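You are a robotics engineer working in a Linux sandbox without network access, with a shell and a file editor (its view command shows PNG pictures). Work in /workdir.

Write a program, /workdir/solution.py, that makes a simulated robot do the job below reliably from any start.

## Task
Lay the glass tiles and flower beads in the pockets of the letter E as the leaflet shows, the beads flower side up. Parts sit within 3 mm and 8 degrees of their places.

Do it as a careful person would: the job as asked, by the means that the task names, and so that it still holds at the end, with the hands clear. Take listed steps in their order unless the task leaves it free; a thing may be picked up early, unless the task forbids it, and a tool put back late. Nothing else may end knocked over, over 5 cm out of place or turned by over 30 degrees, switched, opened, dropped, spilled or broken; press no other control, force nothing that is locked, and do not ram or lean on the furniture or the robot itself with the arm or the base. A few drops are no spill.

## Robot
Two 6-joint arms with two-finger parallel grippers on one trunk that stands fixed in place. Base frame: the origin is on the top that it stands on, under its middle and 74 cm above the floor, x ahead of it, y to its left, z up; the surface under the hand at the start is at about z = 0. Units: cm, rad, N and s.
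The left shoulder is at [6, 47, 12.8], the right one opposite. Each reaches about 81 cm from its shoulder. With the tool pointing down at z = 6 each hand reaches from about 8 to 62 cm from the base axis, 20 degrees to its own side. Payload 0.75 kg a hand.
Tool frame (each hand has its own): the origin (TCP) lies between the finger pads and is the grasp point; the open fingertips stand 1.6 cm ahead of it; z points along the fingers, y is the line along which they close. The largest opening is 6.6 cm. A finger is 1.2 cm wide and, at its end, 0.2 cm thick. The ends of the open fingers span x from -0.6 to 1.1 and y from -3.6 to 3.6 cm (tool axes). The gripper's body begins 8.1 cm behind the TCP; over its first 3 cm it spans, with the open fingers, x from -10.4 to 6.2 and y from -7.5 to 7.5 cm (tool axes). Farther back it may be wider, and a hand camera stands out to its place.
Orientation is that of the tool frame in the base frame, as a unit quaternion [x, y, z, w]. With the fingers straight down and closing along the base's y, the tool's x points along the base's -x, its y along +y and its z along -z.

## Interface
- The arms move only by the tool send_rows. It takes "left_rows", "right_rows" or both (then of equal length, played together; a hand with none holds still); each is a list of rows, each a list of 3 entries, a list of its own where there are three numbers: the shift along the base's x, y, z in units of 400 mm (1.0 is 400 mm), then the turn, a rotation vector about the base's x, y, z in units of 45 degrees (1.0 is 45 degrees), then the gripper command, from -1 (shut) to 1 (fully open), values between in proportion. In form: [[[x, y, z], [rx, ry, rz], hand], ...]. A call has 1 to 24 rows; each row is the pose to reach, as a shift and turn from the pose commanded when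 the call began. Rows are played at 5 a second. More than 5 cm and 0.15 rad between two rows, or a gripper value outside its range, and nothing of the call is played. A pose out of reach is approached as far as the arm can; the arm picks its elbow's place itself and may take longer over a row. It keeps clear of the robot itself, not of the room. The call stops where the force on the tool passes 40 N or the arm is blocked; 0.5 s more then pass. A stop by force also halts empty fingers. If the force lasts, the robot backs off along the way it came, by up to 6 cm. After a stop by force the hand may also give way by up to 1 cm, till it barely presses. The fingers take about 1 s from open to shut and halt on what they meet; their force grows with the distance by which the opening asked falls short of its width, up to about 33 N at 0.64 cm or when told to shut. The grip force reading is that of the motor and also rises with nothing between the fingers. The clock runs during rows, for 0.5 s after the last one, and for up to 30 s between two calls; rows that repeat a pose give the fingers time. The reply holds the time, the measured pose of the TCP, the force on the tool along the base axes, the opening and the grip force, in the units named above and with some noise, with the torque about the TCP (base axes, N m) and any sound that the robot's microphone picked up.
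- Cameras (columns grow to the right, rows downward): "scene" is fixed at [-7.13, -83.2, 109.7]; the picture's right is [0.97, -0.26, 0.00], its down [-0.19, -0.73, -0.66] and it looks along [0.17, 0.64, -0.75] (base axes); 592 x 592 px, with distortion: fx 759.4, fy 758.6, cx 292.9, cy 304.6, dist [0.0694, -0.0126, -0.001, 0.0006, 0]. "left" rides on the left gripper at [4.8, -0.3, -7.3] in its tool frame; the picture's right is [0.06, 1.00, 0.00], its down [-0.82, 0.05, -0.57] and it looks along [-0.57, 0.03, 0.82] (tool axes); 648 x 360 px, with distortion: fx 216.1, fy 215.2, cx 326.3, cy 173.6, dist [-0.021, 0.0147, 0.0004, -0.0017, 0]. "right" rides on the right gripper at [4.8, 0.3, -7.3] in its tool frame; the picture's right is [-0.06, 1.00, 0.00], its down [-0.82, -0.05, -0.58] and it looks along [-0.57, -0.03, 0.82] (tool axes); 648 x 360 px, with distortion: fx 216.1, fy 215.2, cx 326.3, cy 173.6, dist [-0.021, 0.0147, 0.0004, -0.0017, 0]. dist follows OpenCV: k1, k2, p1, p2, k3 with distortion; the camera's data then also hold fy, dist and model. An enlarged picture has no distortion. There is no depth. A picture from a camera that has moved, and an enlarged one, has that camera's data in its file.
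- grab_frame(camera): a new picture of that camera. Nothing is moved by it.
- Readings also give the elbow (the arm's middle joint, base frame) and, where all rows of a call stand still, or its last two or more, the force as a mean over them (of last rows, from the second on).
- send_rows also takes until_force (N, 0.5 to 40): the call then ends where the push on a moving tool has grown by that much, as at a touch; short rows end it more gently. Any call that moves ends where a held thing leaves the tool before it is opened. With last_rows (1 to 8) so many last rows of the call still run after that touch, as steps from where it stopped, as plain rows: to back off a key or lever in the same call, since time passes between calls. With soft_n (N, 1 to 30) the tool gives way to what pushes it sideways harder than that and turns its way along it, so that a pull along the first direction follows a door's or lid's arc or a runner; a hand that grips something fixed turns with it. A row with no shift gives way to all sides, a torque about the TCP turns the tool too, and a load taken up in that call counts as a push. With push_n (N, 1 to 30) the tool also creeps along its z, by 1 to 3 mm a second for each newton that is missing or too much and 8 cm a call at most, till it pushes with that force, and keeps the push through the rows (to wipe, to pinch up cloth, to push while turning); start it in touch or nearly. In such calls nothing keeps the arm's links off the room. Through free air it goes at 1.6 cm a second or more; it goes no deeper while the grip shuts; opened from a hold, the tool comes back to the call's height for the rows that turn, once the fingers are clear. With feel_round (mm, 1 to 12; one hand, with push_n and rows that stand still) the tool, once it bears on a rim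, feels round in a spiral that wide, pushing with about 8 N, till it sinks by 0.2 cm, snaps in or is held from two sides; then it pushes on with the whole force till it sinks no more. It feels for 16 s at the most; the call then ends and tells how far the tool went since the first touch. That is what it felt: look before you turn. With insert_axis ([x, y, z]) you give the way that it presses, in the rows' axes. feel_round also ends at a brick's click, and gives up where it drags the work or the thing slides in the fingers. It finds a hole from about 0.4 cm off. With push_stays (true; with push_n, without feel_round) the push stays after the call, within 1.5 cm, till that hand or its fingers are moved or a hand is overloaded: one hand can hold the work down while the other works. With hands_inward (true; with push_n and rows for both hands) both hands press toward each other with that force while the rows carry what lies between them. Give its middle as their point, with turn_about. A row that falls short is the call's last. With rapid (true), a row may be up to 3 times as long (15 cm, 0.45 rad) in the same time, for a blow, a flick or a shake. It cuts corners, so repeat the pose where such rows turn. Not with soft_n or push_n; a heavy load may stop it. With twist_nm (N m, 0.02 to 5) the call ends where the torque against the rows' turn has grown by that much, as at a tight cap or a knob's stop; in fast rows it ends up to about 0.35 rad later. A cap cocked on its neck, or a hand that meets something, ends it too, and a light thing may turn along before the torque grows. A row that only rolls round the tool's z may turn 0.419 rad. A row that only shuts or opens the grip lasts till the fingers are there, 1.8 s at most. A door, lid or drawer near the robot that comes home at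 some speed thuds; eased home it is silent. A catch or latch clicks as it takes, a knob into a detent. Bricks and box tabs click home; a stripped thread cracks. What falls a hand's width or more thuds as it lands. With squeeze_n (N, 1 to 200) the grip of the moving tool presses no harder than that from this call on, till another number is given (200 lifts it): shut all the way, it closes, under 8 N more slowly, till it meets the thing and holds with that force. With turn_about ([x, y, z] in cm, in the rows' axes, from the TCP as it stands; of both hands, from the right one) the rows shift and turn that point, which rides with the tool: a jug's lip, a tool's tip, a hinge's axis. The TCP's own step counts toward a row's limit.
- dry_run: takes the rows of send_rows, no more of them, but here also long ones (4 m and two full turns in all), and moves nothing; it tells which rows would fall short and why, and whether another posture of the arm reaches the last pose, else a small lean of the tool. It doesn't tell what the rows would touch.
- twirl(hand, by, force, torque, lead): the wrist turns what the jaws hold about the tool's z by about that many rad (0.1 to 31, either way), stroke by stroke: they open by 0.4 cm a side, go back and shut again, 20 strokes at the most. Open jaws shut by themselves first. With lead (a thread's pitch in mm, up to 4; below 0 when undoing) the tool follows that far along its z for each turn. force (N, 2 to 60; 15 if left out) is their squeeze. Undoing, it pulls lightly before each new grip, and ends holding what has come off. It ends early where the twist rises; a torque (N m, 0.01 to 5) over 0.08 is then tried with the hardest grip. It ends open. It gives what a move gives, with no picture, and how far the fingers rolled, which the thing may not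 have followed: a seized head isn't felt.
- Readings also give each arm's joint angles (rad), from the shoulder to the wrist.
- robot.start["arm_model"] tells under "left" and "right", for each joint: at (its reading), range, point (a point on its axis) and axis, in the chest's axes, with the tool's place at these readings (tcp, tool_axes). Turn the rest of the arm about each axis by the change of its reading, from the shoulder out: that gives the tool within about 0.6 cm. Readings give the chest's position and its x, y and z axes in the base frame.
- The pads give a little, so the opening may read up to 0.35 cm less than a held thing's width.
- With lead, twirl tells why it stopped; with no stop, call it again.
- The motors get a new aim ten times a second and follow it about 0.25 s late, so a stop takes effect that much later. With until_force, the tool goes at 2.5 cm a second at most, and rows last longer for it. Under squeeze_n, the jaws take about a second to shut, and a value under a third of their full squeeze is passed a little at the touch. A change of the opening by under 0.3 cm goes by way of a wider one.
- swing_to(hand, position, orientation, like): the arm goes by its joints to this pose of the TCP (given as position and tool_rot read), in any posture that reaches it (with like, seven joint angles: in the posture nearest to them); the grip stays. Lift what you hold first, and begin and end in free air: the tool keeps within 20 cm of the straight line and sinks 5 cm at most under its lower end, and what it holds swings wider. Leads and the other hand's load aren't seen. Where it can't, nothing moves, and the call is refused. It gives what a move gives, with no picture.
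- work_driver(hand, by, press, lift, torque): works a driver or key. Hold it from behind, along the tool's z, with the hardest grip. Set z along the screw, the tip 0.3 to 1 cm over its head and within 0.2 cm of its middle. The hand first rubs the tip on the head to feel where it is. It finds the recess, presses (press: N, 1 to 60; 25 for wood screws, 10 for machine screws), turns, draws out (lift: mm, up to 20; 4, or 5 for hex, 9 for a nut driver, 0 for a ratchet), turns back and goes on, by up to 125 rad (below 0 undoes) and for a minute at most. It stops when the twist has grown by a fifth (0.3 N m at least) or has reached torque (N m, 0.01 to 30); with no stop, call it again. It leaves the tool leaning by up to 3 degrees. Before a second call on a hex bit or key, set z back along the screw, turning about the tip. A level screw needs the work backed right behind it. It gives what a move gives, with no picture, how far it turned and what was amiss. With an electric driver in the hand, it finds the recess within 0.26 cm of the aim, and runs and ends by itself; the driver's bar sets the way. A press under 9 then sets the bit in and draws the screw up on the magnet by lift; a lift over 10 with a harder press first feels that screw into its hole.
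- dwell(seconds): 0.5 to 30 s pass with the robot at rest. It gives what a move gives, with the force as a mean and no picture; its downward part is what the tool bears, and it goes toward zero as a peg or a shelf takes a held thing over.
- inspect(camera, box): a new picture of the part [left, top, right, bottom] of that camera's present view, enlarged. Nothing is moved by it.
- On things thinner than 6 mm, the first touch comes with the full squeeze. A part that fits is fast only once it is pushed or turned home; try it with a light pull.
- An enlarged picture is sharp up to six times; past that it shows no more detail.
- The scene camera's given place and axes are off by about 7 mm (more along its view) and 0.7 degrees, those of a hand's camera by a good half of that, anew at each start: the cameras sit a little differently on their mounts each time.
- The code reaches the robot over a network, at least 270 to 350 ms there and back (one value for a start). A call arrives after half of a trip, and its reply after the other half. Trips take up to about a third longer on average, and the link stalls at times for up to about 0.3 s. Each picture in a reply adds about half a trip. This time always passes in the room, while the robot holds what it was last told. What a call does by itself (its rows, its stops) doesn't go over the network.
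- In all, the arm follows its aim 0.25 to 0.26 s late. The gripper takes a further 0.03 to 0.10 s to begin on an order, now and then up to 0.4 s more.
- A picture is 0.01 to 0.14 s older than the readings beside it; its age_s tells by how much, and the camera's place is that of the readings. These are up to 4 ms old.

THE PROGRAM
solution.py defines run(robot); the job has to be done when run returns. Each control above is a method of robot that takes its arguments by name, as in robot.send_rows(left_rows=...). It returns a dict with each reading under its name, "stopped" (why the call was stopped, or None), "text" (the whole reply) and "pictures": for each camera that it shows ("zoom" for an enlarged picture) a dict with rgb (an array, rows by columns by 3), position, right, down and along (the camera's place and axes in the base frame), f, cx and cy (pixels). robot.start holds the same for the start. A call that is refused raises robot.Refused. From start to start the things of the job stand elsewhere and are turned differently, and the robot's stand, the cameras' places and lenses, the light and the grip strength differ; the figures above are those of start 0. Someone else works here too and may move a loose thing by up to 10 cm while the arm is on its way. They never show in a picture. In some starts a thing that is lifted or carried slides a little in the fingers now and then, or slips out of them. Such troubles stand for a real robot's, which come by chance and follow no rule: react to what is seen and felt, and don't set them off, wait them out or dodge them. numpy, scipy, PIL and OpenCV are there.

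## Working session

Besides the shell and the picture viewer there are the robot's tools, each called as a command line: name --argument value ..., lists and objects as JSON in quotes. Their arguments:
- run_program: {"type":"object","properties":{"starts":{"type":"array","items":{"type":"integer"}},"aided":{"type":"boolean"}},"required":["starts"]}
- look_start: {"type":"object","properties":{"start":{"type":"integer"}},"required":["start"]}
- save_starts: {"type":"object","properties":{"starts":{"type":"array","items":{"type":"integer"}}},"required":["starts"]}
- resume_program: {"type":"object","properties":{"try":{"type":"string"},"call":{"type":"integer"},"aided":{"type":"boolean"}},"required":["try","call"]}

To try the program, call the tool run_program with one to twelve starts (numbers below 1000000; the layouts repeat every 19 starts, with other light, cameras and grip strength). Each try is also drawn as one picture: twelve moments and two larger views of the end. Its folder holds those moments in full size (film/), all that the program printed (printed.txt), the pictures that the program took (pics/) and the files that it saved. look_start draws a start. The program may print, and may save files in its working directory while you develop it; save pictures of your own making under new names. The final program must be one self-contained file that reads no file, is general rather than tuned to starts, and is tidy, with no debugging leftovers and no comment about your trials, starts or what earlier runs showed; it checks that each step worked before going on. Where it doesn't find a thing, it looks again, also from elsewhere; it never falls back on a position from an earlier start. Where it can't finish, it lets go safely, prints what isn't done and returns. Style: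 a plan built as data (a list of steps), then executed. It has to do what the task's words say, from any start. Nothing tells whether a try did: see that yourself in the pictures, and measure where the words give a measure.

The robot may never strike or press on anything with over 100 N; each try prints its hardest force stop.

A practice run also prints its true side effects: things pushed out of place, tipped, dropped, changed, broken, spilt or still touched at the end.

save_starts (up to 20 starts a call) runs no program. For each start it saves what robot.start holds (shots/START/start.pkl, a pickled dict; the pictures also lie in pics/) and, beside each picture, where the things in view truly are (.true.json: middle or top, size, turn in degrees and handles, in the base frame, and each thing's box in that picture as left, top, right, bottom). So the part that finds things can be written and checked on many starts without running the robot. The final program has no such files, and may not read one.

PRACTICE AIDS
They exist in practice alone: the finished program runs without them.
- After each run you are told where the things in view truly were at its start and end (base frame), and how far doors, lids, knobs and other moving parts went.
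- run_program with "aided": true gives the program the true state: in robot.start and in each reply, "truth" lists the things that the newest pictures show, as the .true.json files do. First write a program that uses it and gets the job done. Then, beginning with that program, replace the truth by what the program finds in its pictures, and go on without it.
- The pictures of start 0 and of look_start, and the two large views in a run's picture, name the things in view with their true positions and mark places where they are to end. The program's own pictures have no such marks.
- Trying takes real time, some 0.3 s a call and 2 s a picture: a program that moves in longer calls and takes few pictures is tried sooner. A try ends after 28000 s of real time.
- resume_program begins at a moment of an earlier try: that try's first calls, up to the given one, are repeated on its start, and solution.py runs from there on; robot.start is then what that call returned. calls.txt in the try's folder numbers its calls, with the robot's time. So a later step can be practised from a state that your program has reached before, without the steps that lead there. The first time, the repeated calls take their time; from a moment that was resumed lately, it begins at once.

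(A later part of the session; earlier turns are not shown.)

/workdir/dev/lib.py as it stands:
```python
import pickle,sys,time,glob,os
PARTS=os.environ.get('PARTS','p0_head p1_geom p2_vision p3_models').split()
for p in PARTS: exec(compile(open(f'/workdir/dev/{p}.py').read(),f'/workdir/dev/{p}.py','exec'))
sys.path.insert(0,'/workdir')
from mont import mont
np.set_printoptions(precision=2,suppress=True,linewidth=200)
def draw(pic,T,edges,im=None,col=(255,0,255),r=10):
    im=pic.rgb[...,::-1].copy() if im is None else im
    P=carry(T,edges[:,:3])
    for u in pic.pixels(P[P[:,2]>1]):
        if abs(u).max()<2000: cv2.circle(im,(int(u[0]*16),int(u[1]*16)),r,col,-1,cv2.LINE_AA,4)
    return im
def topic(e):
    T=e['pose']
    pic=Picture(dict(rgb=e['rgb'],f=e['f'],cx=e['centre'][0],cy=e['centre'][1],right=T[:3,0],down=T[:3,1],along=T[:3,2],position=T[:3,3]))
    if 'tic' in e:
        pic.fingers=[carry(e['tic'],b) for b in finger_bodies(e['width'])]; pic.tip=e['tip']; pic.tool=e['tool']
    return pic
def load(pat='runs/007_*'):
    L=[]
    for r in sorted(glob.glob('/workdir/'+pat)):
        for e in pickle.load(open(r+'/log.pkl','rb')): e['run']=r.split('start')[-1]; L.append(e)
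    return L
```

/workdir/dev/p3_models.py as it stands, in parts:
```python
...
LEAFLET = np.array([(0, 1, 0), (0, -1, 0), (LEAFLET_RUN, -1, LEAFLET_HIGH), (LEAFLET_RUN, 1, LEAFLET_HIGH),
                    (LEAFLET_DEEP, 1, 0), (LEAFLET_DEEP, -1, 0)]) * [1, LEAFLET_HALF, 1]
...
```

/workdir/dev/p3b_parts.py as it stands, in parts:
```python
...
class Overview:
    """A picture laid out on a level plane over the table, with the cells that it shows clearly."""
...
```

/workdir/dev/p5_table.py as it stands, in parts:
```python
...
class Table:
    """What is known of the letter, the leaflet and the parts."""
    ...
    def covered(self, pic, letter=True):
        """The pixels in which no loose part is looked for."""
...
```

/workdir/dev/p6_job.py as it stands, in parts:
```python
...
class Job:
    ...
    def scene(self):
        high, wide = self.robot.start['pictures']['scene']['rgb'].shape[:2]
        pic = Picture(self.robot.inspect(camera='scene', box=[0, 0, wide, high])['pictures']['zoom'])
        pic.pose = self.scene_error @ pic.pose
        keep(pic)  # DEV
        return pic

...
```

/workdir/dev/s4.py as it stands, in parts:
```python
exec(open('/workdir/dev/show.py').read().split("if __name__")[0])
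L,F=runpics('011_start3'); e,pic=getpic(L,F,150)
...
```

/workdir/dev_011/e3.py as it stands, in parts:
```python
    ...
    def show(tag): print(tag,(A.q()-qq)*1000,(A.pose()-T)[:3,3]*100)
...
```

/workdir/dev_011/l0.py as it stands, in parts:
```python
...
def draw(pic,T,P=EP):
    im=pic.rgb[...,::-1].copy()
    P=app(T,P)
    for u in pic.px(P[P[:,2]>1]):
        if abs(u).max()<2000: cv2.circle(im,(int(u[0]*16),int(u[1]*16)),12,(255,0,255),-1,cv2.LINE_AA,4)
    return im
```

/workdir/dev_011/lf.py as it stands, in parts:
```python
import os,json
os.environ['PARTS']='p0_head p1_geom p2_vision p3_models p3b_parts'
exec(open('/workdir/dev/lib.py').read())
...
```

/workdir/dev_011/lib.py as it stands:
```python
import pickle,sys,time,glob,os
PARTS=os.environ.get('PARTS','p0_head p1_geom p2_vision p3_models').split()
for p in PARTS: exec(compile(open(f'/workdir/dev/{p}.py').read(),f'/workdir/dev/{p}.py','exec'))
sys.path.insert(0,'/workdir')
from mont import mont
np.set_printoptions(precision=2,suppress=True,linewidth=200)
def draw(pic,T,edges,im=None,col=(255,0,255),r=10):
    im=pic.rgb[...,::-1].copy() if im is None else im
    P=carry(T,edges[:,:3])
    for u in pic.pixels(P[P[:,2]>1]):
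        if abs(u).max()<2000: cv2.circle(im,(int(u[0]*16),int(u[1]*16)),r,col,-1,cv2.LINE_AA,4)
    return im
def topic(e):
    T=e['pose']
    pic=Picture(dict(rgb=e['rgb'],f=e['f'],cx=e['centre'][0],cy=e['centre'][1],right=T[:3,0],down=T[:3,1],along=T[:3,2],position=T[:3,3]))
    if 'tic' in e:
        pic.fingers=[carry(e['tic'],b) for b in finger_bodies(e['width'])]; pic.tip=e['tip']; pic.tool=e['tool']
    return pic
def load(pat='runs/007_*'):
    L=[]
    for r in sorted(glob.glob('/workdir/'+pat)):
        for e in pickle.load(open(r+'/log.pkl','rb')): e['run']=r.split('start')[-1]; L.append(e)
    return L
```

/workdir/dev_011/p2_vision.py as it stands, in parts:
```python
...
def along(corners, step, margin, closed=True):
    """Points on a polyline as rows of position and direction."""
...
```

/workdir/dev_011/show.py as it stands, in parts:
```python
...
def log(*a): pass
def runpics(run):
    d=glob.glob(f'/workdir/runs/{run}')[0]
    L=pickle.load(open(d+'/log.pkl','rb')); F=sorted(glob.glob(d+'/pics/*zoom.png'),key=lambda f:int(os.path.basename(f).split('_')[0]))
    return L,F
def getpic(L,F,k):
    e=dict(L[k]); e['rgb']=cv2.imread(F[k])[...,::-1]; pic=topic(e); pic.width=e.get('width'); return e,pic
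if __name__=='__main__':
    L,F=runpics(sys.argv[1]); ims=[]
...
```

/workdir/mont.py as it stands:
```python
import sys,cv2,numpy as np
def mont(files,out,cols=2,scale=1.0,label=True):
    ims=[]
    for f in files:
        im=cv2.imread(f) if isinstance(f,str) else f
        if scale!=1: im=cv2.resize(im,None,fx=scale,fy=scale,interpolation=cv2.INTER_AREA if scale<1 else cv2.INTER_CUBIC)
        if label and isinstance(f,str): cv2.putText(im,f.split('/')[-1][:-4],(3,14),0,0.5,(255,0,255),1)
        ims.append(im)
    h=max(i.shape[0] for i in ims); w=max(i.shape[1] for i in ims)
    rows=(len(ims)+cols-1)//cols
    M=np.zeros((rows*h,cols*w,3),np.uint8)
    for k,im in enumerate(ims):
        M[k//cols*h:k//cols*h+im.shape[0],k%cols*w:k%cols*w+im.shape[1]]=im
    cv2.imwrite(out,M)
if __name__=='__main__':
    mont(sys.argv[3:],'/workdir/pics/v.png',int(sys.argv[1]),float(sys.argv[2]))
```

```bash
cd /workdir && python3 dev/show.py 014_start2 3 0.8 189r 190r 191r 193r 194r 198r 222r 223r 224r; awk '{p=substr($2,2)+0} p>=216 && p<=240' runs/014_start2/log.txt | grep -E "^ *[0-9.]+ p[0-9]+" | cut -c1-190
```

```text
 728.7 p216 NOTE search red [30.62 35.88  0.  ]
 732.7 p216    went left [27.73 -0.41 10.   -0.01  0.  ] 4 [ 3.09 -0.48  2.69]
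 732.7 p217 NOTE search red [ 33.4  -25.39   0.  ]
 736.0 p217    went left [25.  0. 24.  0.  0.] 5 [-1.17  4.7   3.33]
 739.0 p217    went right [35.14  0.67 10.   -0.    0.  ] 7 [0.39 4.37 0.98]
 739.0 p218 NOTE search red [33.27 20.06  0.  ]
 742.7 p218    went right [25.  0. 24.  0.  0.] 7 [ 0.01 -1.02  1.27]
 746.0 p218    went left [39.05 -0.77 10.   -0.01  0.  ] 9 [ 4.92 -7.9   0.8 ]
 746.0 p219 NOTE search red [ 37.44 -13.28   0.  ]
 750.0 p219    went left [25.  0. 24.  0.  0.] 8 [-1.84  3.58 -0.55]
 753.6 p219    went right [46.35  0.82 10.   -0.    0.  ] 11 [3.54 0.44 2.85]
 753.6 p221 choose (6, 3) red [[6.1]]
 758.3 p221    went right [29.52  0.53  2.85 -0.39  0.  ] 7 [  1.45   2.07 -11.1 ]
 758.3 p221 pick right red [ 31.41 -31.96  -0.17] [29.52  0.53  0.45 -0.39  0.  ] 0.02 3.70
 758.3 p222   part red red [0.82 0.73] [-1.95 -3.08 -0.15  0.1  -0.66  0.  ] at [ 31.26 -32.29  -0.18] 0.96
 760.4 p222    step [-1.26 -0.36  0.66] turn 
 761.6 p222    step [-1.64 -0.92 -0.37]  
 761.6 p223   part red red [0.92 0.77] [-0.22  0.17  0.45 -0.11 -0.31  0.  ] at [ 31.23 -32.28  -0.14] 0.95
 761.6 p223   grip miss [ 1.9   0.82 -0.08]
 768.3 p223   shut 2.40 [-2.27  0.   -6.27  0.    0.08 -0.  ]
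 770.1 p223    step [-1.38  0.37  2.66]  
 770.1 p224   held 2.38 0.46 0.33 [-5.65 -0.13  3.88 -0.05 43.9  -0.61]
 770.1 p224 NOTE poor hold
 770.1 p224   grip height [-2.27  0.   -6.27  0.    0.08 -0.  ]
 770.1 p224 set down [ 28. -15.   0.] 0.08 [39.05  0.97  0.63 -0.08  0.  ] 0.00
 775.3 p224    went right [36.06  0.97  6.62 -0.08  0.  ] 7 [-2.92  2.26 -0.23]
 775.3 p225   still 2.38 0.38 0.32 [0.14 0.12 0.   0.03 0.   0.11]
 775.3 p226   held 2.38 0.45 0.33 [-0.03 -0.11  0.1  -0.04  0.33 -0.09]
 775.3 p226 NOTE poor hold
 775.3 p226   grip height [-2.27  0.   -6.27  0.    0.08 -0.  ]
 778.7 p226    went right [39.05  0.97  2.13 -0.08  0.  ] 3 [-2.55 -1.51 -8.08]
 780.2 p226    step [-2.23 -0.69 -4.93] turn 
 781.5 p226    step [ -2.97  -1.84 -10.46]  touch
 782.8 p226    step [ -3.33  -2.42 -12.45]  touch
 782.8 p226   put [ 28.34 -14.76   1.04]
 786.2 p226    step [ 3.34 -1.8   5.32]  
 786.2 p226 choose (6, 3) red [[0.1]]
 788.5 p226    went right [39.99  0.97  8.   -0.    0.  ] 3 [1.55 1.78 7.85]
 788.5 p227   part red red [0.46 0.38 0.76 0.75] [-0.99 -0.21 -0.82  0.27 -0.3   0.  ] at [ 29.59 -14.6   -0.08] 0.96
 791.4 p227    went right [40.07  0.94  2.94  0.1   0.  ] 3 [ 0.57 -2.68 -8.41]
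 791.4 p227 pick right red [ 29.59 -14.6   -0.08] [40.07  0.94  0.54  0.1   0.  ] 0.01 3.70
 791.4 p228   part red red [0.94 0.81] [ 0.26  0.51 -0.18 -0.15 -0.5  -0.  ] at [ 29.56 -14.56  -0.1 ] 0.97
 793.5 p228    step [-0.03  0.46 -4.8 ] turn 
 794.8 p228    step [-1.86 -2.35 -5.86]  
 796.1 p228    step [-2.35 -2.79 -5.57]  
 797.4 p228    step [-2.51 -2.75 -5.47]  
 798.6 p228 SHORT [-0.65 -0.02 -2.4  -0.   -0.06 -0.01] stopped in row 2 (right hand): the force on the tool passed its limit at 53 N (the readings are from after the stop); the commanded po
 798.6 p228 TROUBLE stopped in row 2 (right hand): the force on the tool passed its limit at 53 N (the readings are from after the stop); the commanded pose is now the measured one
 800.3 p228    step [-1.27 -0.54  3.45]  
 800.3 p228 choose (6, 3) red [[3.1]]
 802.9 p228    went right [40.09  0.94  2.92  0.1   0.  ] 5 [-2.09 -2.35 -6.07]
 802.9 p228 pick right red [ 29.56 -14.56  -0.1 ] [40.09  0.94  0.52  0.1   0.  ] 0.01 3.70
 802.9 p229   part red red [0.92 0.8 ] [-0.11 -0.35  0.14 -0.2  -0.72 -0.  ] at [ 29.59 -14.58  -0.09] 0.96
 805.0 p229    step [-1.9  -0.68 -4.59] turn 
 806.3 p229    step [-1.99 -0.86 -5.39]  
 807.6 p229    step [-2.11 -1.02 -5.23]  
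 808.9 p229    step [-2.23 -1.31 -5.26]  
 810.1 p229 SHORT [-0.68 -0.11 -2.25  0.01 -0.06  0.  ] stopped in row 2 (right hand): the force on the tool passed its limit at 53 N (the readings are from after the stop); the commanded po
 810.1 p229 TROUBLE stopped in row 2 (right hand): the force on the tool passed its limit at 53 N (the readings are from after the stop); the commanded pose is now the measured one
 811.8 p229    step [0.01 2.3  1.08]  
 811.8 p229 NOTE search red [27 14  0]
 815.5 p229    went right [25.  0. 24.  0.  0.] 11 [-3.57 -4.61  0.7 ]
 818.8 p229    went left [37.43 -1.   22.   -0.01  0.  ] 9 [ 2.67 -2.22  2.81]
 818.8 p231   new part white [20.14  2.72]
 818.8 p231   new part purple [26.87 -8.7 ]
 818.8 p231 NOTE search red [27 40  0]
 823.4 p231    went left [20.45 -0.31 22.   -0.02  0.  ] 7 [-1.75 -1.15 -6.76]
 823.4 p232 NOTE search red [ 27 -14   0]
 826.2 p232    went left [25.  0. 24.  0.  0.] 3 [ 0.91 -0.5   2.88]
 829.5 p232    went right [36.96  1.01 22.   -0.    0.  ] 9 [4.05 4.73 2.07]
 829.5 p233 NOTE search red [ 27 -40   0]
 833.1 p233    went right [19.98  0.33 22.   -0.    0.  ] 7 [-3.51 -2.26 -4.19]
 833.1 p234 NOTE search red [48 14  0]
 835.9 p234    went right [25.  0. 24.  0.  0.] 3 [-0.13  1.96 -0.76]
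 839.3 p234    went left [45.5  -0.66 22.   -0.01  0.26] 9 [ 2.76 -3.24  2.13]
 839.3 p236 NOTE search red [48 40  0]
 843.5 p236    went left [40.89 -0.16 22.   -0.01  0.  ] 6 [ 2.23 -1.29 -4.46]
 843.5 p237 NOTE search red [ 48 -14   0]
 846.6 p237    went left [25.  0. 24.  0.  0.] 4 [-2.85  0.98 -7.  ]
 849.8 p237    went right [44.99  0.67 22.   -0.    0.26] 9 [4.42 0.74 3.08]
 849.8 p238 NOTE search red [ 48 -40   0]
 853.2 p238    went right [40.42  0.17 22.   -0.    0.  ] 6 [-0.46 -0.42 -4.76]
 853.2 p239 NOTE search red [ 5 14  0]
 856.3 p239    went right [25.  0. 24.  0.  0.] 4 [-1.78  2.02 -6.32]
 860.2 p239    went left [31.33 -1.59 22.   -0.01  0.  ] 12 [ 1.54 -6.36  1.53]
```

View /workdir/pics/v.png

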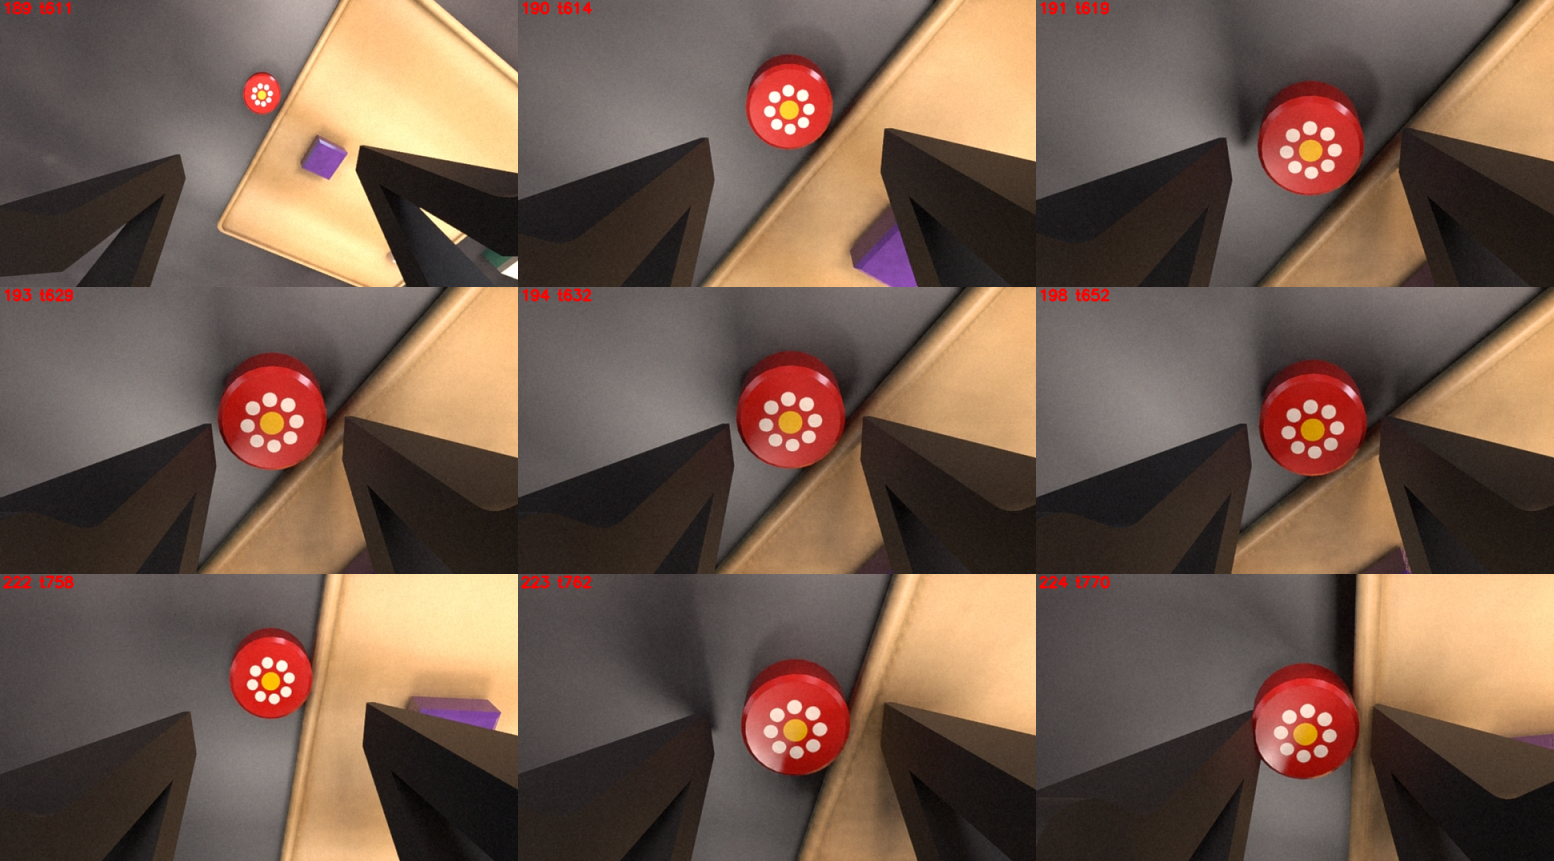

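```bash
cd /workdir && ls shots | tr '\n' ' '; ls shots/2 shots/2/pics; python3 - <<'EOF'
import json,glob
j=json.load(open(glob.glob('shots/2/pics/*scene.true.json')[0]))
print(type(j), len(j))
it=j if isinstance(j,list) else j.get('things',j)
for t in it: print(str(t)[:230])
EOF
cat dev/lib.py
```

```text
0 1 10 11 12 13 14 15 16 17 18 2 3 4 5 6 7 8 9 shots/2:
pics
start.pkl

shots/2/pics:
000_left.json
000_left.png
000_left.true.json
000_right.json
000_right.png
000_right.true.json
000_scene.json
000_scene.png
000_scene.true.json
<class 'dict'> 2
{'name': 'pocketed ee letter', 'centre': [40.6, 0.4, 1.3], 'size': [13.2, 22.2, 2.5], 'yaw': -81.0, 'tilt': 0, 'foot_top_z': [0.0, 2.5], 'box': [211, 248, 334, 347]}
{'name': 'glass tile', 'centre': [23.3, -1.8, 0.6], 'size': [2.2, 2.2, 1.2], 'yaw': -124.0, 'tilt': 0, 'foot_top_z': [0.0, 1.2], 'box': [211, 344, 227, 360]}
{'name': 'glass tile', 'centre': [9.3, 8.6, 0.6], 'size': [2.2, 2.2, 1.2], 'yaw': 140.0, 'tilt': 0, 'foot_top_z': [0.0, 1.2], 'box': [103, 363, 120, 378]}
{'name': 'glass tile', 'centre': [50.1, -14.5, 0.6], 'size': [2.2, 2.2, 1.2], 'yaw': 130.0, 'tilt': 0, 'foot_top_z': [0.0, 1.2], 'box': [362, 298, 376, 309]}
{'name': 'flower bead', 'centre': [17.7, -1.6, 0.6], 'size': [2.2, 2.2, 1.2], 'yaw': 78.0, 'tilt': 0, 'foot_top_z': [0.0, 1.2], 'box': [186, 364, 201, 378]}
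{'name': 'glass tile', 'centre': [30.3, 36.0, 0.6], 'size': [2.2, 2.2, 1.2], 'yaw': 47.0, 'tilt': 0, 'foot_top_z': [0.0, 1.2], 'box': [107, 242, 120, 253]}
{'name': 'glass tile', 'centre': [19.6, 21.7, 0.6], 'size': [2.2, 2.2, 1.2], 'yaw': -19.0, 'tilt': 0, 'foot_top_z': [0.0, 1.2], 'box': [105, 296, 122, 311]}
{'name': 'flower bead', 'centre': [47.5, 27.1, 0.6], 'size': [2.2, 2.2, 1.2], 'yaw': 114.0, 'tilt': 0, 'foot_top_z': [0.0, 1.2], 'box': [199, 223, 210, 233]}
{'name': 'glass tile', 'centre': [15.9, 31.3, 0.6], 'size': [2.2, 2.2, 1.2], 'yaw': -146.0, 'tilt': 0, 'foot_top_z': [0.0, 1.2], 'box': [57, 286, 74, 298]}
{'name': 'glass tile', 'centre': [43.6, -36.7, 0.6], 'size': [2.2, 2.2, 1.2], 'yaw': 75.0, 'tilt': 0, 'foot_top_z': [0.0, 1.2]}
{'name': 'flower bead', 'centre': [32.0, -12.9, 1.0], 'size': [2.2, 2.2, 1.2], 'yaw': 147.0, 'tilt': 0, 'foot_top_z': [0.4, 1.6], 'box': [295, 346, 308, 359]}
{'name': 'glass tile', 'centre': [46.5, -19.6, 0.6], 'size': [2.2, 2.2, 1.2], 'yaw': 1.0, 'tilt': 0, 'foot_top_z': [0.0, 1.2], 'box': [373, 318, 391, 334]}
{'name': 'glass tile', 'centre': [36.9, -13.4, 1.0], 'size': [2.2, 2.2, 1.2], 'yaw': -9.0, 'tilt': 0, 'foot_top_z': [0.4, 1.6], 'box': [312, 330, 330, 346]}
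{'name': 'glass tile', 'centre': [18.6, -17.6, 0.6], 'size': [2.2, 2.2, 1.2], 'yaw': 115.0, 'tilt': 0, 'foot_top_z': [0.0, 1.2], 'box': [261, 410, 279, 429]}
{'name': 'glass tile', 'centre': [16.0, -30.4, 0.6], 'size': [2.2, 2.2, 1.2], 'yaw': -77.0, 'tilt': 0, 'foot_top_z': [0.0, 1.2], 'box': [317, 469, 338, 492]}
{'name': 'glass tile', 'centre': [11.0, -26.2, 0.6], 'size': [2.2, 2.2, 1.2], 'yaw': -42.0, 'tilt': 0, 'foot_top_z': [0.0, 1.2], 'box': [272, 478, 290, 499]}
import pickle,sys,time,glob,os
PARTS=os.environ.get('PARTS','p0_head p1_geom p2_vision p3_models').split()
for p in PARTS: exec(compile(open(f'/workdir/dev/{p}.py').read(),f'/workdir/dev/{p}.py','exec'))
sys.path.insert(0,'/workdir')
from mont import mont
np.set_printoptions(precision=2,suppress=True,linewidth=200)
def draw(pic,T,edges,im=None,col=(255,0,255),r=10):
    im=pic.rgb[...,::-1].copy() if im is None else im
    P=carry(T,edges[:,:3])
    for u in pic.pixels(P[P[:,2]>1]):
        if abs(u).max()<2000: cv2.circle(im,(int(u[0]*16),int(u[1]*16)),r,col,-1,cv2.LINE_AA,4)
    return im
def topic(e):
    T=e['pose']
    pic=Picture(dict(rgb=e['rgb'],f=e['f'],cx=e['centre'][0],cy=e['centre'][1],right=T[:3,0],down=T[:3,1],along=T[:3,2],position=T[:3,3]))
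    if 'tic' in e:
        pic.fingers=[carry(e['tic'],b) for b in finger_bodies(e['width'])]; pic.tip=e['tip']; pic.tool=e['tool']
    return pic
def load(pat='runs/007_*'):
    L=[]
    for r in sorted(glob.glob('/workdir/'+pat)):
        for e in pickle.load(open(r+'/log.pkl','rb')): e['run']=r.split('start')[-1]; L.append(e)
    return L
```

View /workdir/runs/014_start2/film.png

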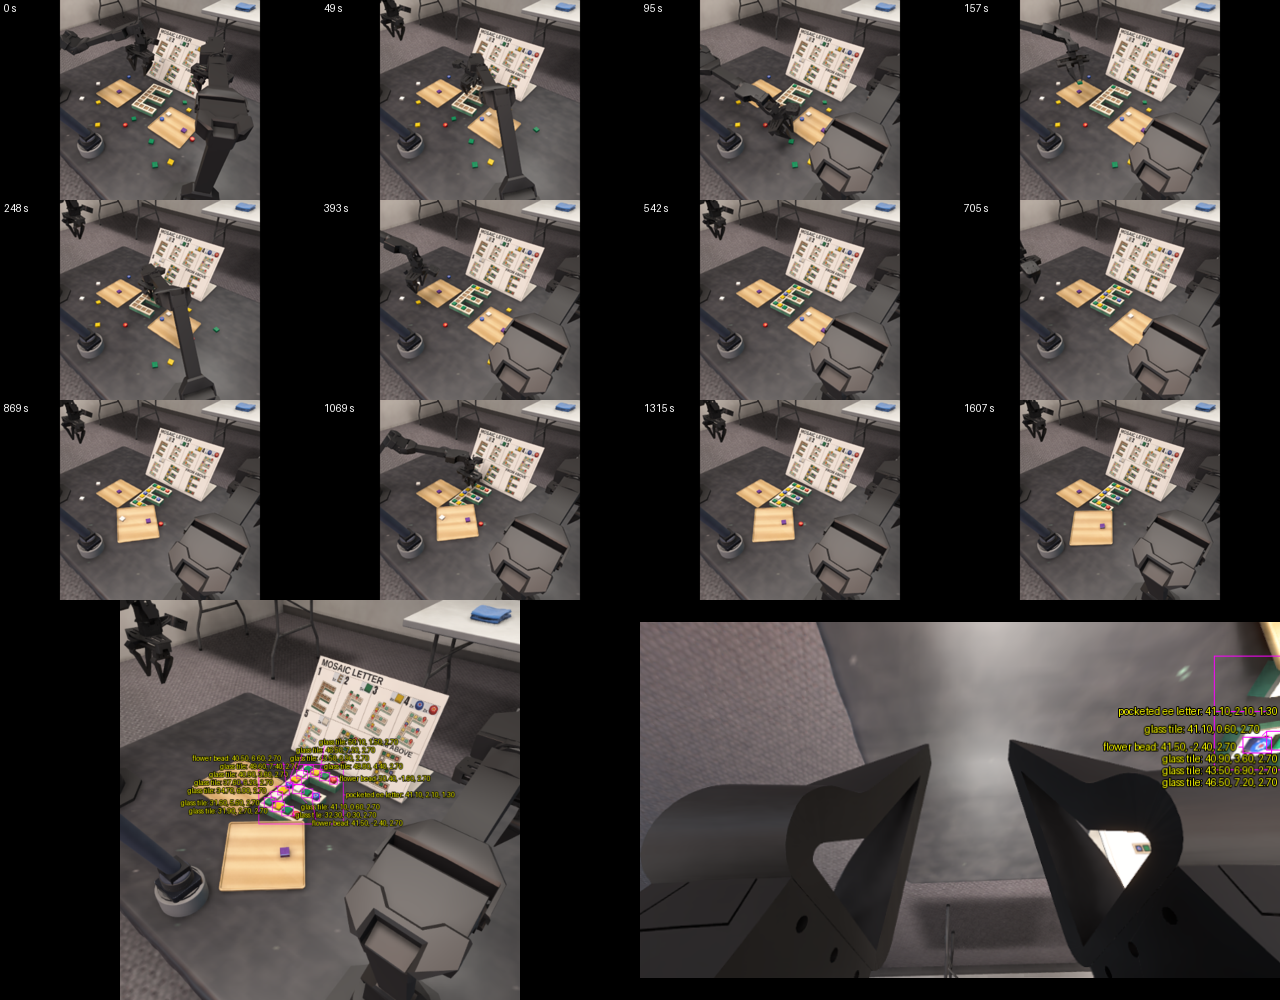

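```bash
cd /workdir && python3 - <<'EOF'
import os
os.environ['PARTS']='p0_head p1_geom p2_vision p3_models p3b_parts'
exec(open('dev/lib.py').read())
ims=[]
for s in range(19):
    im=cv2.imread(f'shots/{s}/pics/000_scene.png')[170:520,40:480].copy()
    cv2.putText(im,str(s),(3,20),0,0.7,(0,0,255),2); ims.append(im)
mont(ims,'pics/v.png',5,0.8)
EOF
cat runs/014_start2/printed.txt | tail -5 | cut -c1-600
```

```text
Could not lay a red part in pocket (6, 3): stopped in row 2 (right hand): the force on the tool passed its limit at 52 N (the readings are from after the stop); the commanded pose is now the measured one.
```

View /workdir/pics/v.png

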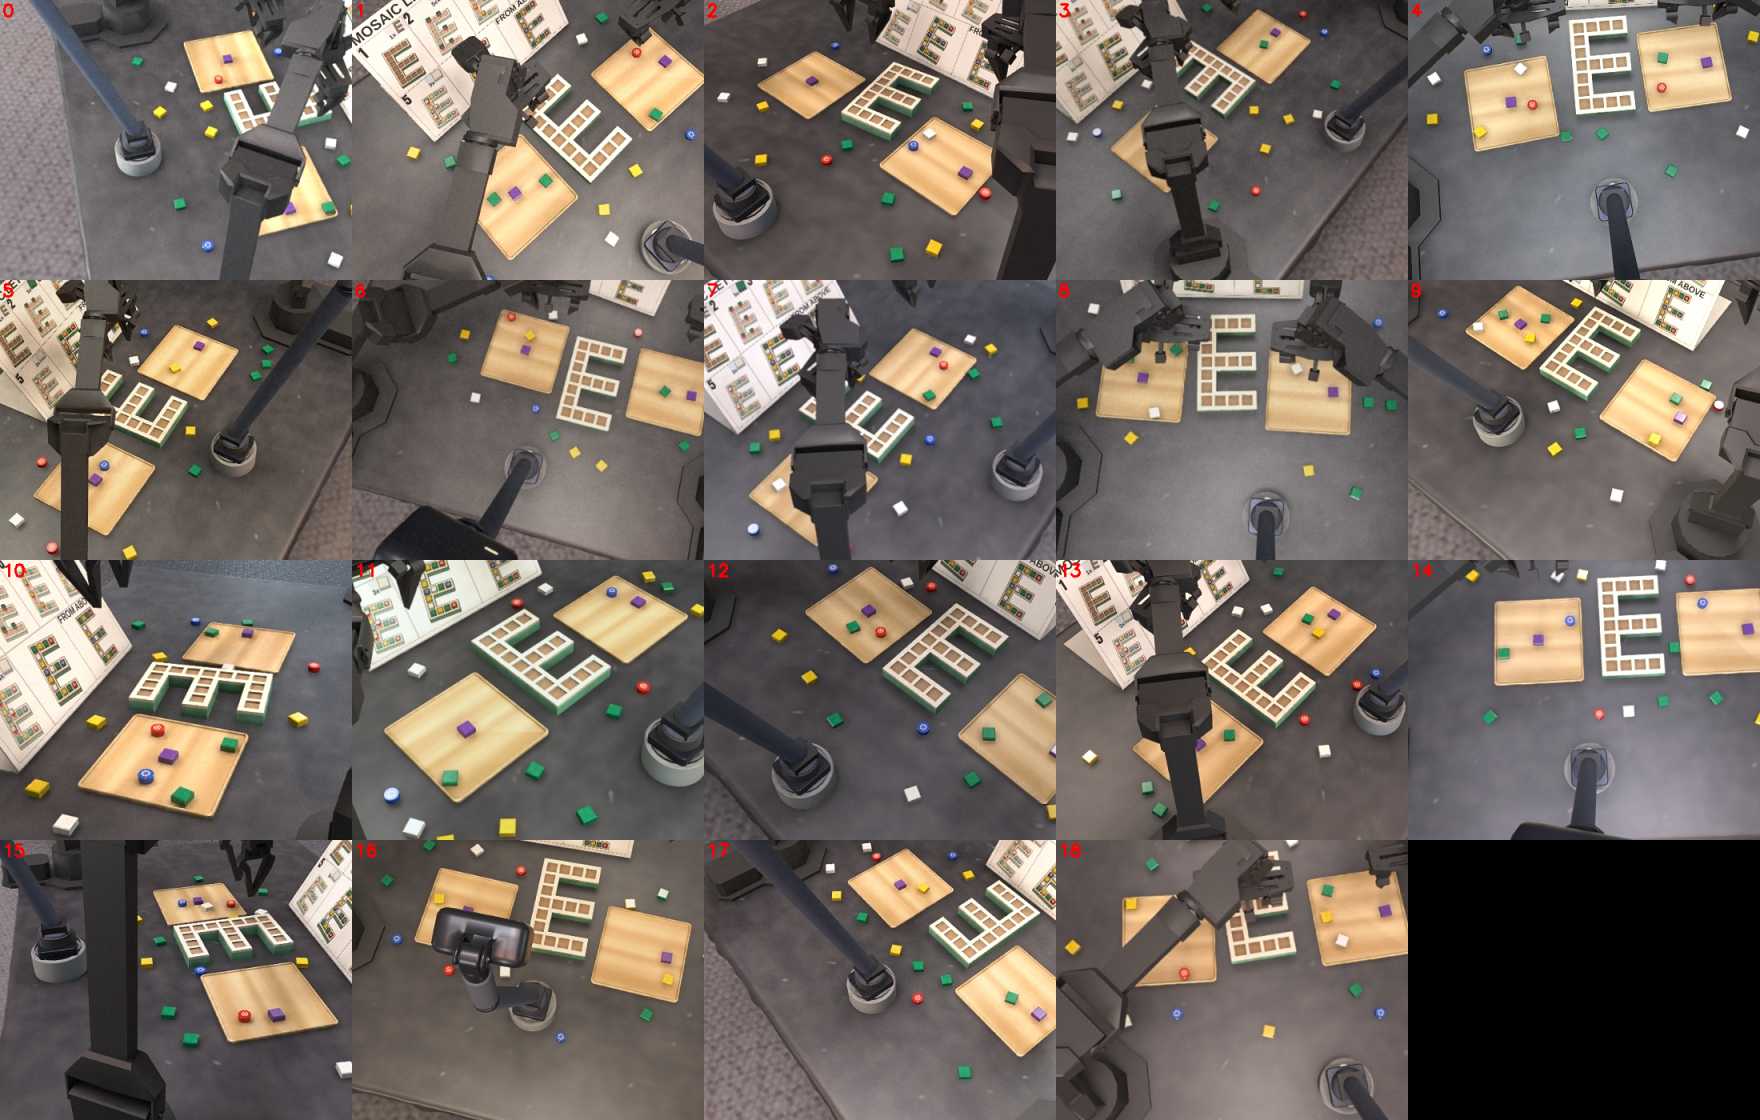

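```bash
cd /workdir && cp -r dev dev_014 && cat > dev/t_tray.py <<'EOF'
exec(open('/workdir/dev/show.py').read().split("if __name__")[0])
import re
def firstviews(run):
    L,F=runpics(run); d=glob.glob(f'/workdir/runs/{run}')[0]; out=[]
    for l in open(d+'/log.txt'):
        m=re.match(r'\s*[\d.]+ p(\d+)   part (\w+) (\w*) \[([^\]]*)\].* at \[([^\]]*)\]',l)
        if m and len(m[4].split())==4: out.append((int(m[1]),m[2],np.array(m[5].split(),float)))
    return L,F,out
def mktable(e):
    t=Table(); t.letter,t.leaflet,t.filled=e['letter'],e['leaflet'],e['filled']; return t
if __name__=='__main__':
    ims=[]
    for run in sys.argv[1:]:
        L,F,V=firstviews(run)
        for k,c,at in V:
            e,pic=getpic(L,F,k); v=Overview(pic,0.8,0.1,mktable(e).covered(pic))
            i,j=int((at[0]+16)/0.1),int((at[1]+64)/0.1)
            im=cv2.copyMakeBorder(np.uint8(np.clip(v.soft-15,0,255))[...,::-1]*v.seen[...,None],200,200,200,200,0)[i+50:i+350,j+50:j+350][::-1,::-1].copy()
            cv2.putText(im,str(k),(3,16),0,0.6,(0,0,255),2); ims.append(im)
    mont(ims,'/workdir/pics/v.png',6,0.9)
EOF
python3 dev/t_tray.py 014_start2 014_start0
```

```text
(no output)
```

View /workdir/pics/v.png

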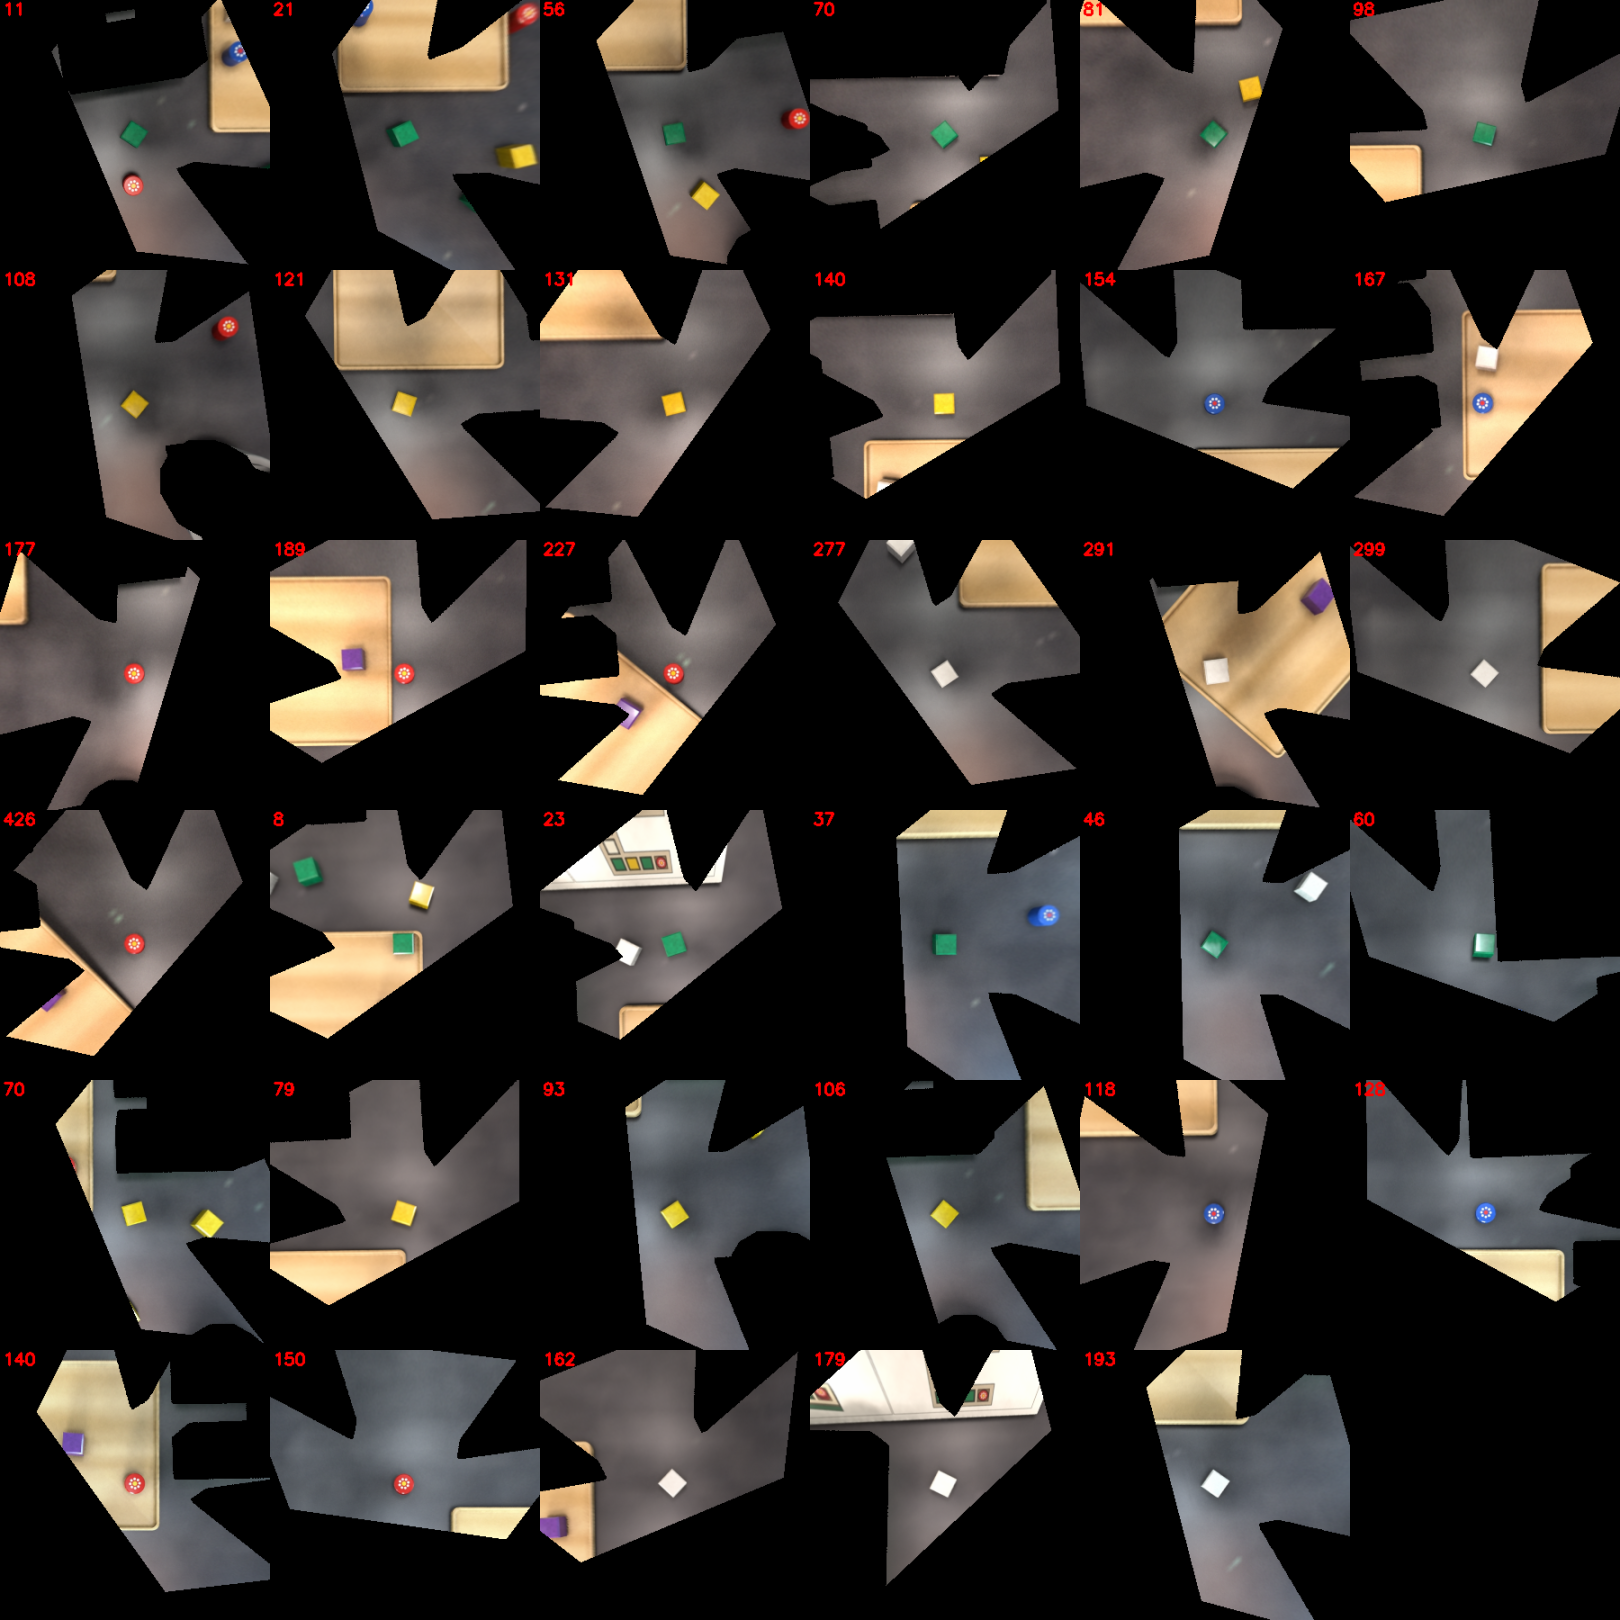

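```bash
cd /workdir && grep -H -E "leaflet |find letter|stock|letter at" runs/01[14]*/log.txt | grep -v ==== | cut -c1-170; cat > /tmp/v.py <<'EOF'
exec(open('/workdir/dev/show.py').read().split("if __name__")[0])
ims=[]
for run in sys.argv[1:]:
    L,F=runpics(run); e,pic=getpic(L,F,1); lf=L[-1]['leaflet']
    im=draw(pic,inv(pic.pose)@lf,along(LEAFLET[:4],0.7,0.5),r=25); ims.append(im)
mont(ims,'/workdir/pics/v.png',3,0.9)
EOF
python3 /tmp/v.py 014_start0 011_start0 014_start6 014_start12 011_start3 011_start7
```

```text
runs/011_start0/log.txt:   7.1 p1 find letter 508 0.99 [344.58  50.05  25.     0.     0.    92.37]
runs/011_start0/log.txt:   7.1 p1 leaflet 142 0.86 [498.68  23.32   0.     0.     0.     2.65]
runs/011_start0/log.txt:  20.5 p4   letter at [353.8   68.67  25.     0.     0.    94.66]
runs/011_start0/log.txt:  36.9 p7   letter at [354.78  57.45  25.     0.     0.    91.31]
runs/011_start0/log.txt:  36.9 p7 stock [1.02 0.74] 15
runs/011_start1/log.txt:   6.6 p1 find letter 439 1.00 [289.33 -41.49  25.     0.     0.   -86.18]
runs/011_start1/log.txt:   6.6 p1 leaflet 191 0.93 [482.82  -7.43   0.     0.     0.     3.16]
runs/011_start1/log.txt:  20.0 p4   letter at [308.19 -39.    25.     0.     0.   -86.53]
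runs/011_start1/log.txt:  37.3 p7   letter at [299.18 -34.82  25.     0.     0.   -88.17]
runs/011_start1/log.txt:  37.3 p7 stock [0.99 0.67] 17
runs/011_start12/log.txt:   6.6 p1 find letter 444 0.86 [338.94  -5.48  25.     0.     0.   -87.16]
runs/011_start12/log.txt:   6.6 p1 leaflet 117 0.65 [497.33 103.11   0.     0.     0.    -0.93]
runs/011_start12/log.txt:  20.8 p4   letter at [352.2    0.32  25.     0.     0.   -87.73]
runs/011_start12/log.txt:  39.0 p7   letter at [369.3    2.72  25.     0.     0.   -88.02]
runs/011_start12/log.txt:  39.0 p7 stock [3.04 0.82] 18
runs/011_start12/log.txt: 251.3 p62 find letter 260 0.97 [349.91   2.    25.     0.     0.   -87.  ]
runs/011_start12/log.txt: 409.1 p111 find letter 224 0.97 [351.56   1.68  25.     0.     0.   -87.66]
runs/011_start12/log.txt: 467.3 p128 find letter 213 0.84 [369.6    2.02  25.     0.     0.   -88.02]
runs/011_start12/log.txt: 627.3 p190 find letter 233 0.97 [353.87   9.92  25.     0.     0.   -78.92]
runs/011_start3/log.txt:   7.4 p1 find letter 514 1.00 [376.32  79.1   25.     0.     0.    90.44]
runs/011_start3/log.txt:   7.4 p1 leaflet 147 0.81 [547.89 170.32   0.     0.     0.    -1.8 ]
runs/011_start3/log.txt:  20.8 p4   letter at [375.59  86.29  25.     0.     0.    91.42]
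runs/011_start3/log.txt:  36.5 p7   letter at [382.16  80.5   25.     0.     0.    90.51]
runs/011_start3/log.txt:  36.5 p7 stock [0.58 0.14] 14
runs/011_start4/log.txt:   6.5 p1 find letter 495 1.00 [302.27 -21.47  25.    -0.    -0.   -92.99]
runs/011_start4/log.txt:   6.5 p1 leaflet 206 1.00 [451.57  37.79   0.     0.     0.    -5.09]
runs/011_start4/log.txt:  20.6 p4   letter at [307.03 -18.33  25.    -0.    -0.   -93.01]
runs/011_start4/log.txt:  38.3 p7   letter at [300.57 -13.08  25.    -0.    -0.   -92.8 ]
runs/011_start4/log.txt:  38.3 p7 stock [-0.17  0.84] 18
runs/011_start7/log.txt:   6.4 p1 find letter 506 0.99 [350.38  77.34  25.    -0.    -0.   -90.74]
runs/011_start7/log.txt:   6.4 p1 leaflet 134 0.71 [530.5   46.66   0.     0.     0.    -1.19]
runs/011_start7/log.txt:  19.1 p4   letter at [365.59  70.5   25.     0.     0.   -89.48]
runs/011_start7/log.txt:  36.1 p7   letter at [367.16  58.42  25.    -0.    -0.   -90.81]
runs/011_start7/log.txt:  36.1 p7 stock [ 1.68 -1.89] 18
runs/014_start0/log.txt:   7.1 p1 find letter 508 0.99 [344.58  50.05  25.     0.     0.    92.37]
runs/014_start0/log.txt:   7.1 p1 leaflet 143 0.87 [498.79  23.73   0.     0.     0.     2.65]
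runs/014_start0/log.txt:  36.4 p7   letter at [346.24  62.57  25.     0.     0.    92.4 ]
runs/014_start0/log.txt:  36.4 p7 stock [0.17 1.25] 21
runs/014_start12/log.txt:   6.5 p1 find letter 444 0.86 [338.94  -5.48  25.     0.     0.   -87.16]
runs/014_start12/log.txt:   6.5 p1 leaflet 117 0.65 [497.33 103.12   0.     0.     0.    -0.93]
runs/014_start12/log.txt:  24.0 p5 find letter 423 0.90 [373.48  -9.11  25.     0.     0.   -87.35]
runs/014_start12/log.txt:  53.2 p11   letter at [372.7  -21.65  25.     0.     0.   -84.32]
runs/014_start12/log.txt:  53.2 p11 stock [0. 0.] 20
runs/014_start2/log.txt:   7.4 p1 find letter 428 0.83 [398.16  14.07  25.     0.     0.   -81.15]
runs/014_start2/log.txt:   7.4 p1 leaflet 205 1.00 [570.48  21.56   0.     0.     0.     1.13]
runs/014_start2/log.txt:  37.6 p7 find letter 395 0.92 [385.51   0.83  25.     0.     0.   -79.57]
runs/014_start2/log.txt:  48.9 p10   letter at [407.24   2.62  25.     0.     0.   -80.85]
runs/014_start2/log.txt:  48.9 p10 stock [ 0.91 -1.14] 17
runs/014_start2/log.txt:1401.2 p376 find letter 140 0.85 [412.96  19.67  25.     0.     0.   -85.23]
runs/014_start2/log.txt:1451.6 p391 find letter 138 0.86 [412.85  19.49  25.     0.     0.   -85.21]
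runs/014_start6/log.txt:   7.3 p1 find letter 474 1.00 [234.25 -96.83  25.     0.     0.   -89.55]
runs/014_start6/log.txt:   7.3 p1 leaflet 198 1.00 [485.84  -3.5    0.     0.     0.    -7.04]
runs/014_start6/log.txt:  41.8 p9 find letter 412 0.92 [314.89 -98.05  25.     0.     0.   -89.08]
runs/014_start6/log.txt:  52.9 p12   letter at [307.77 -87.7   25.     0.     0.   -88.57]
runs/014_start6/log.txt:  52.9 p12 stock [0. 0.] 18
```

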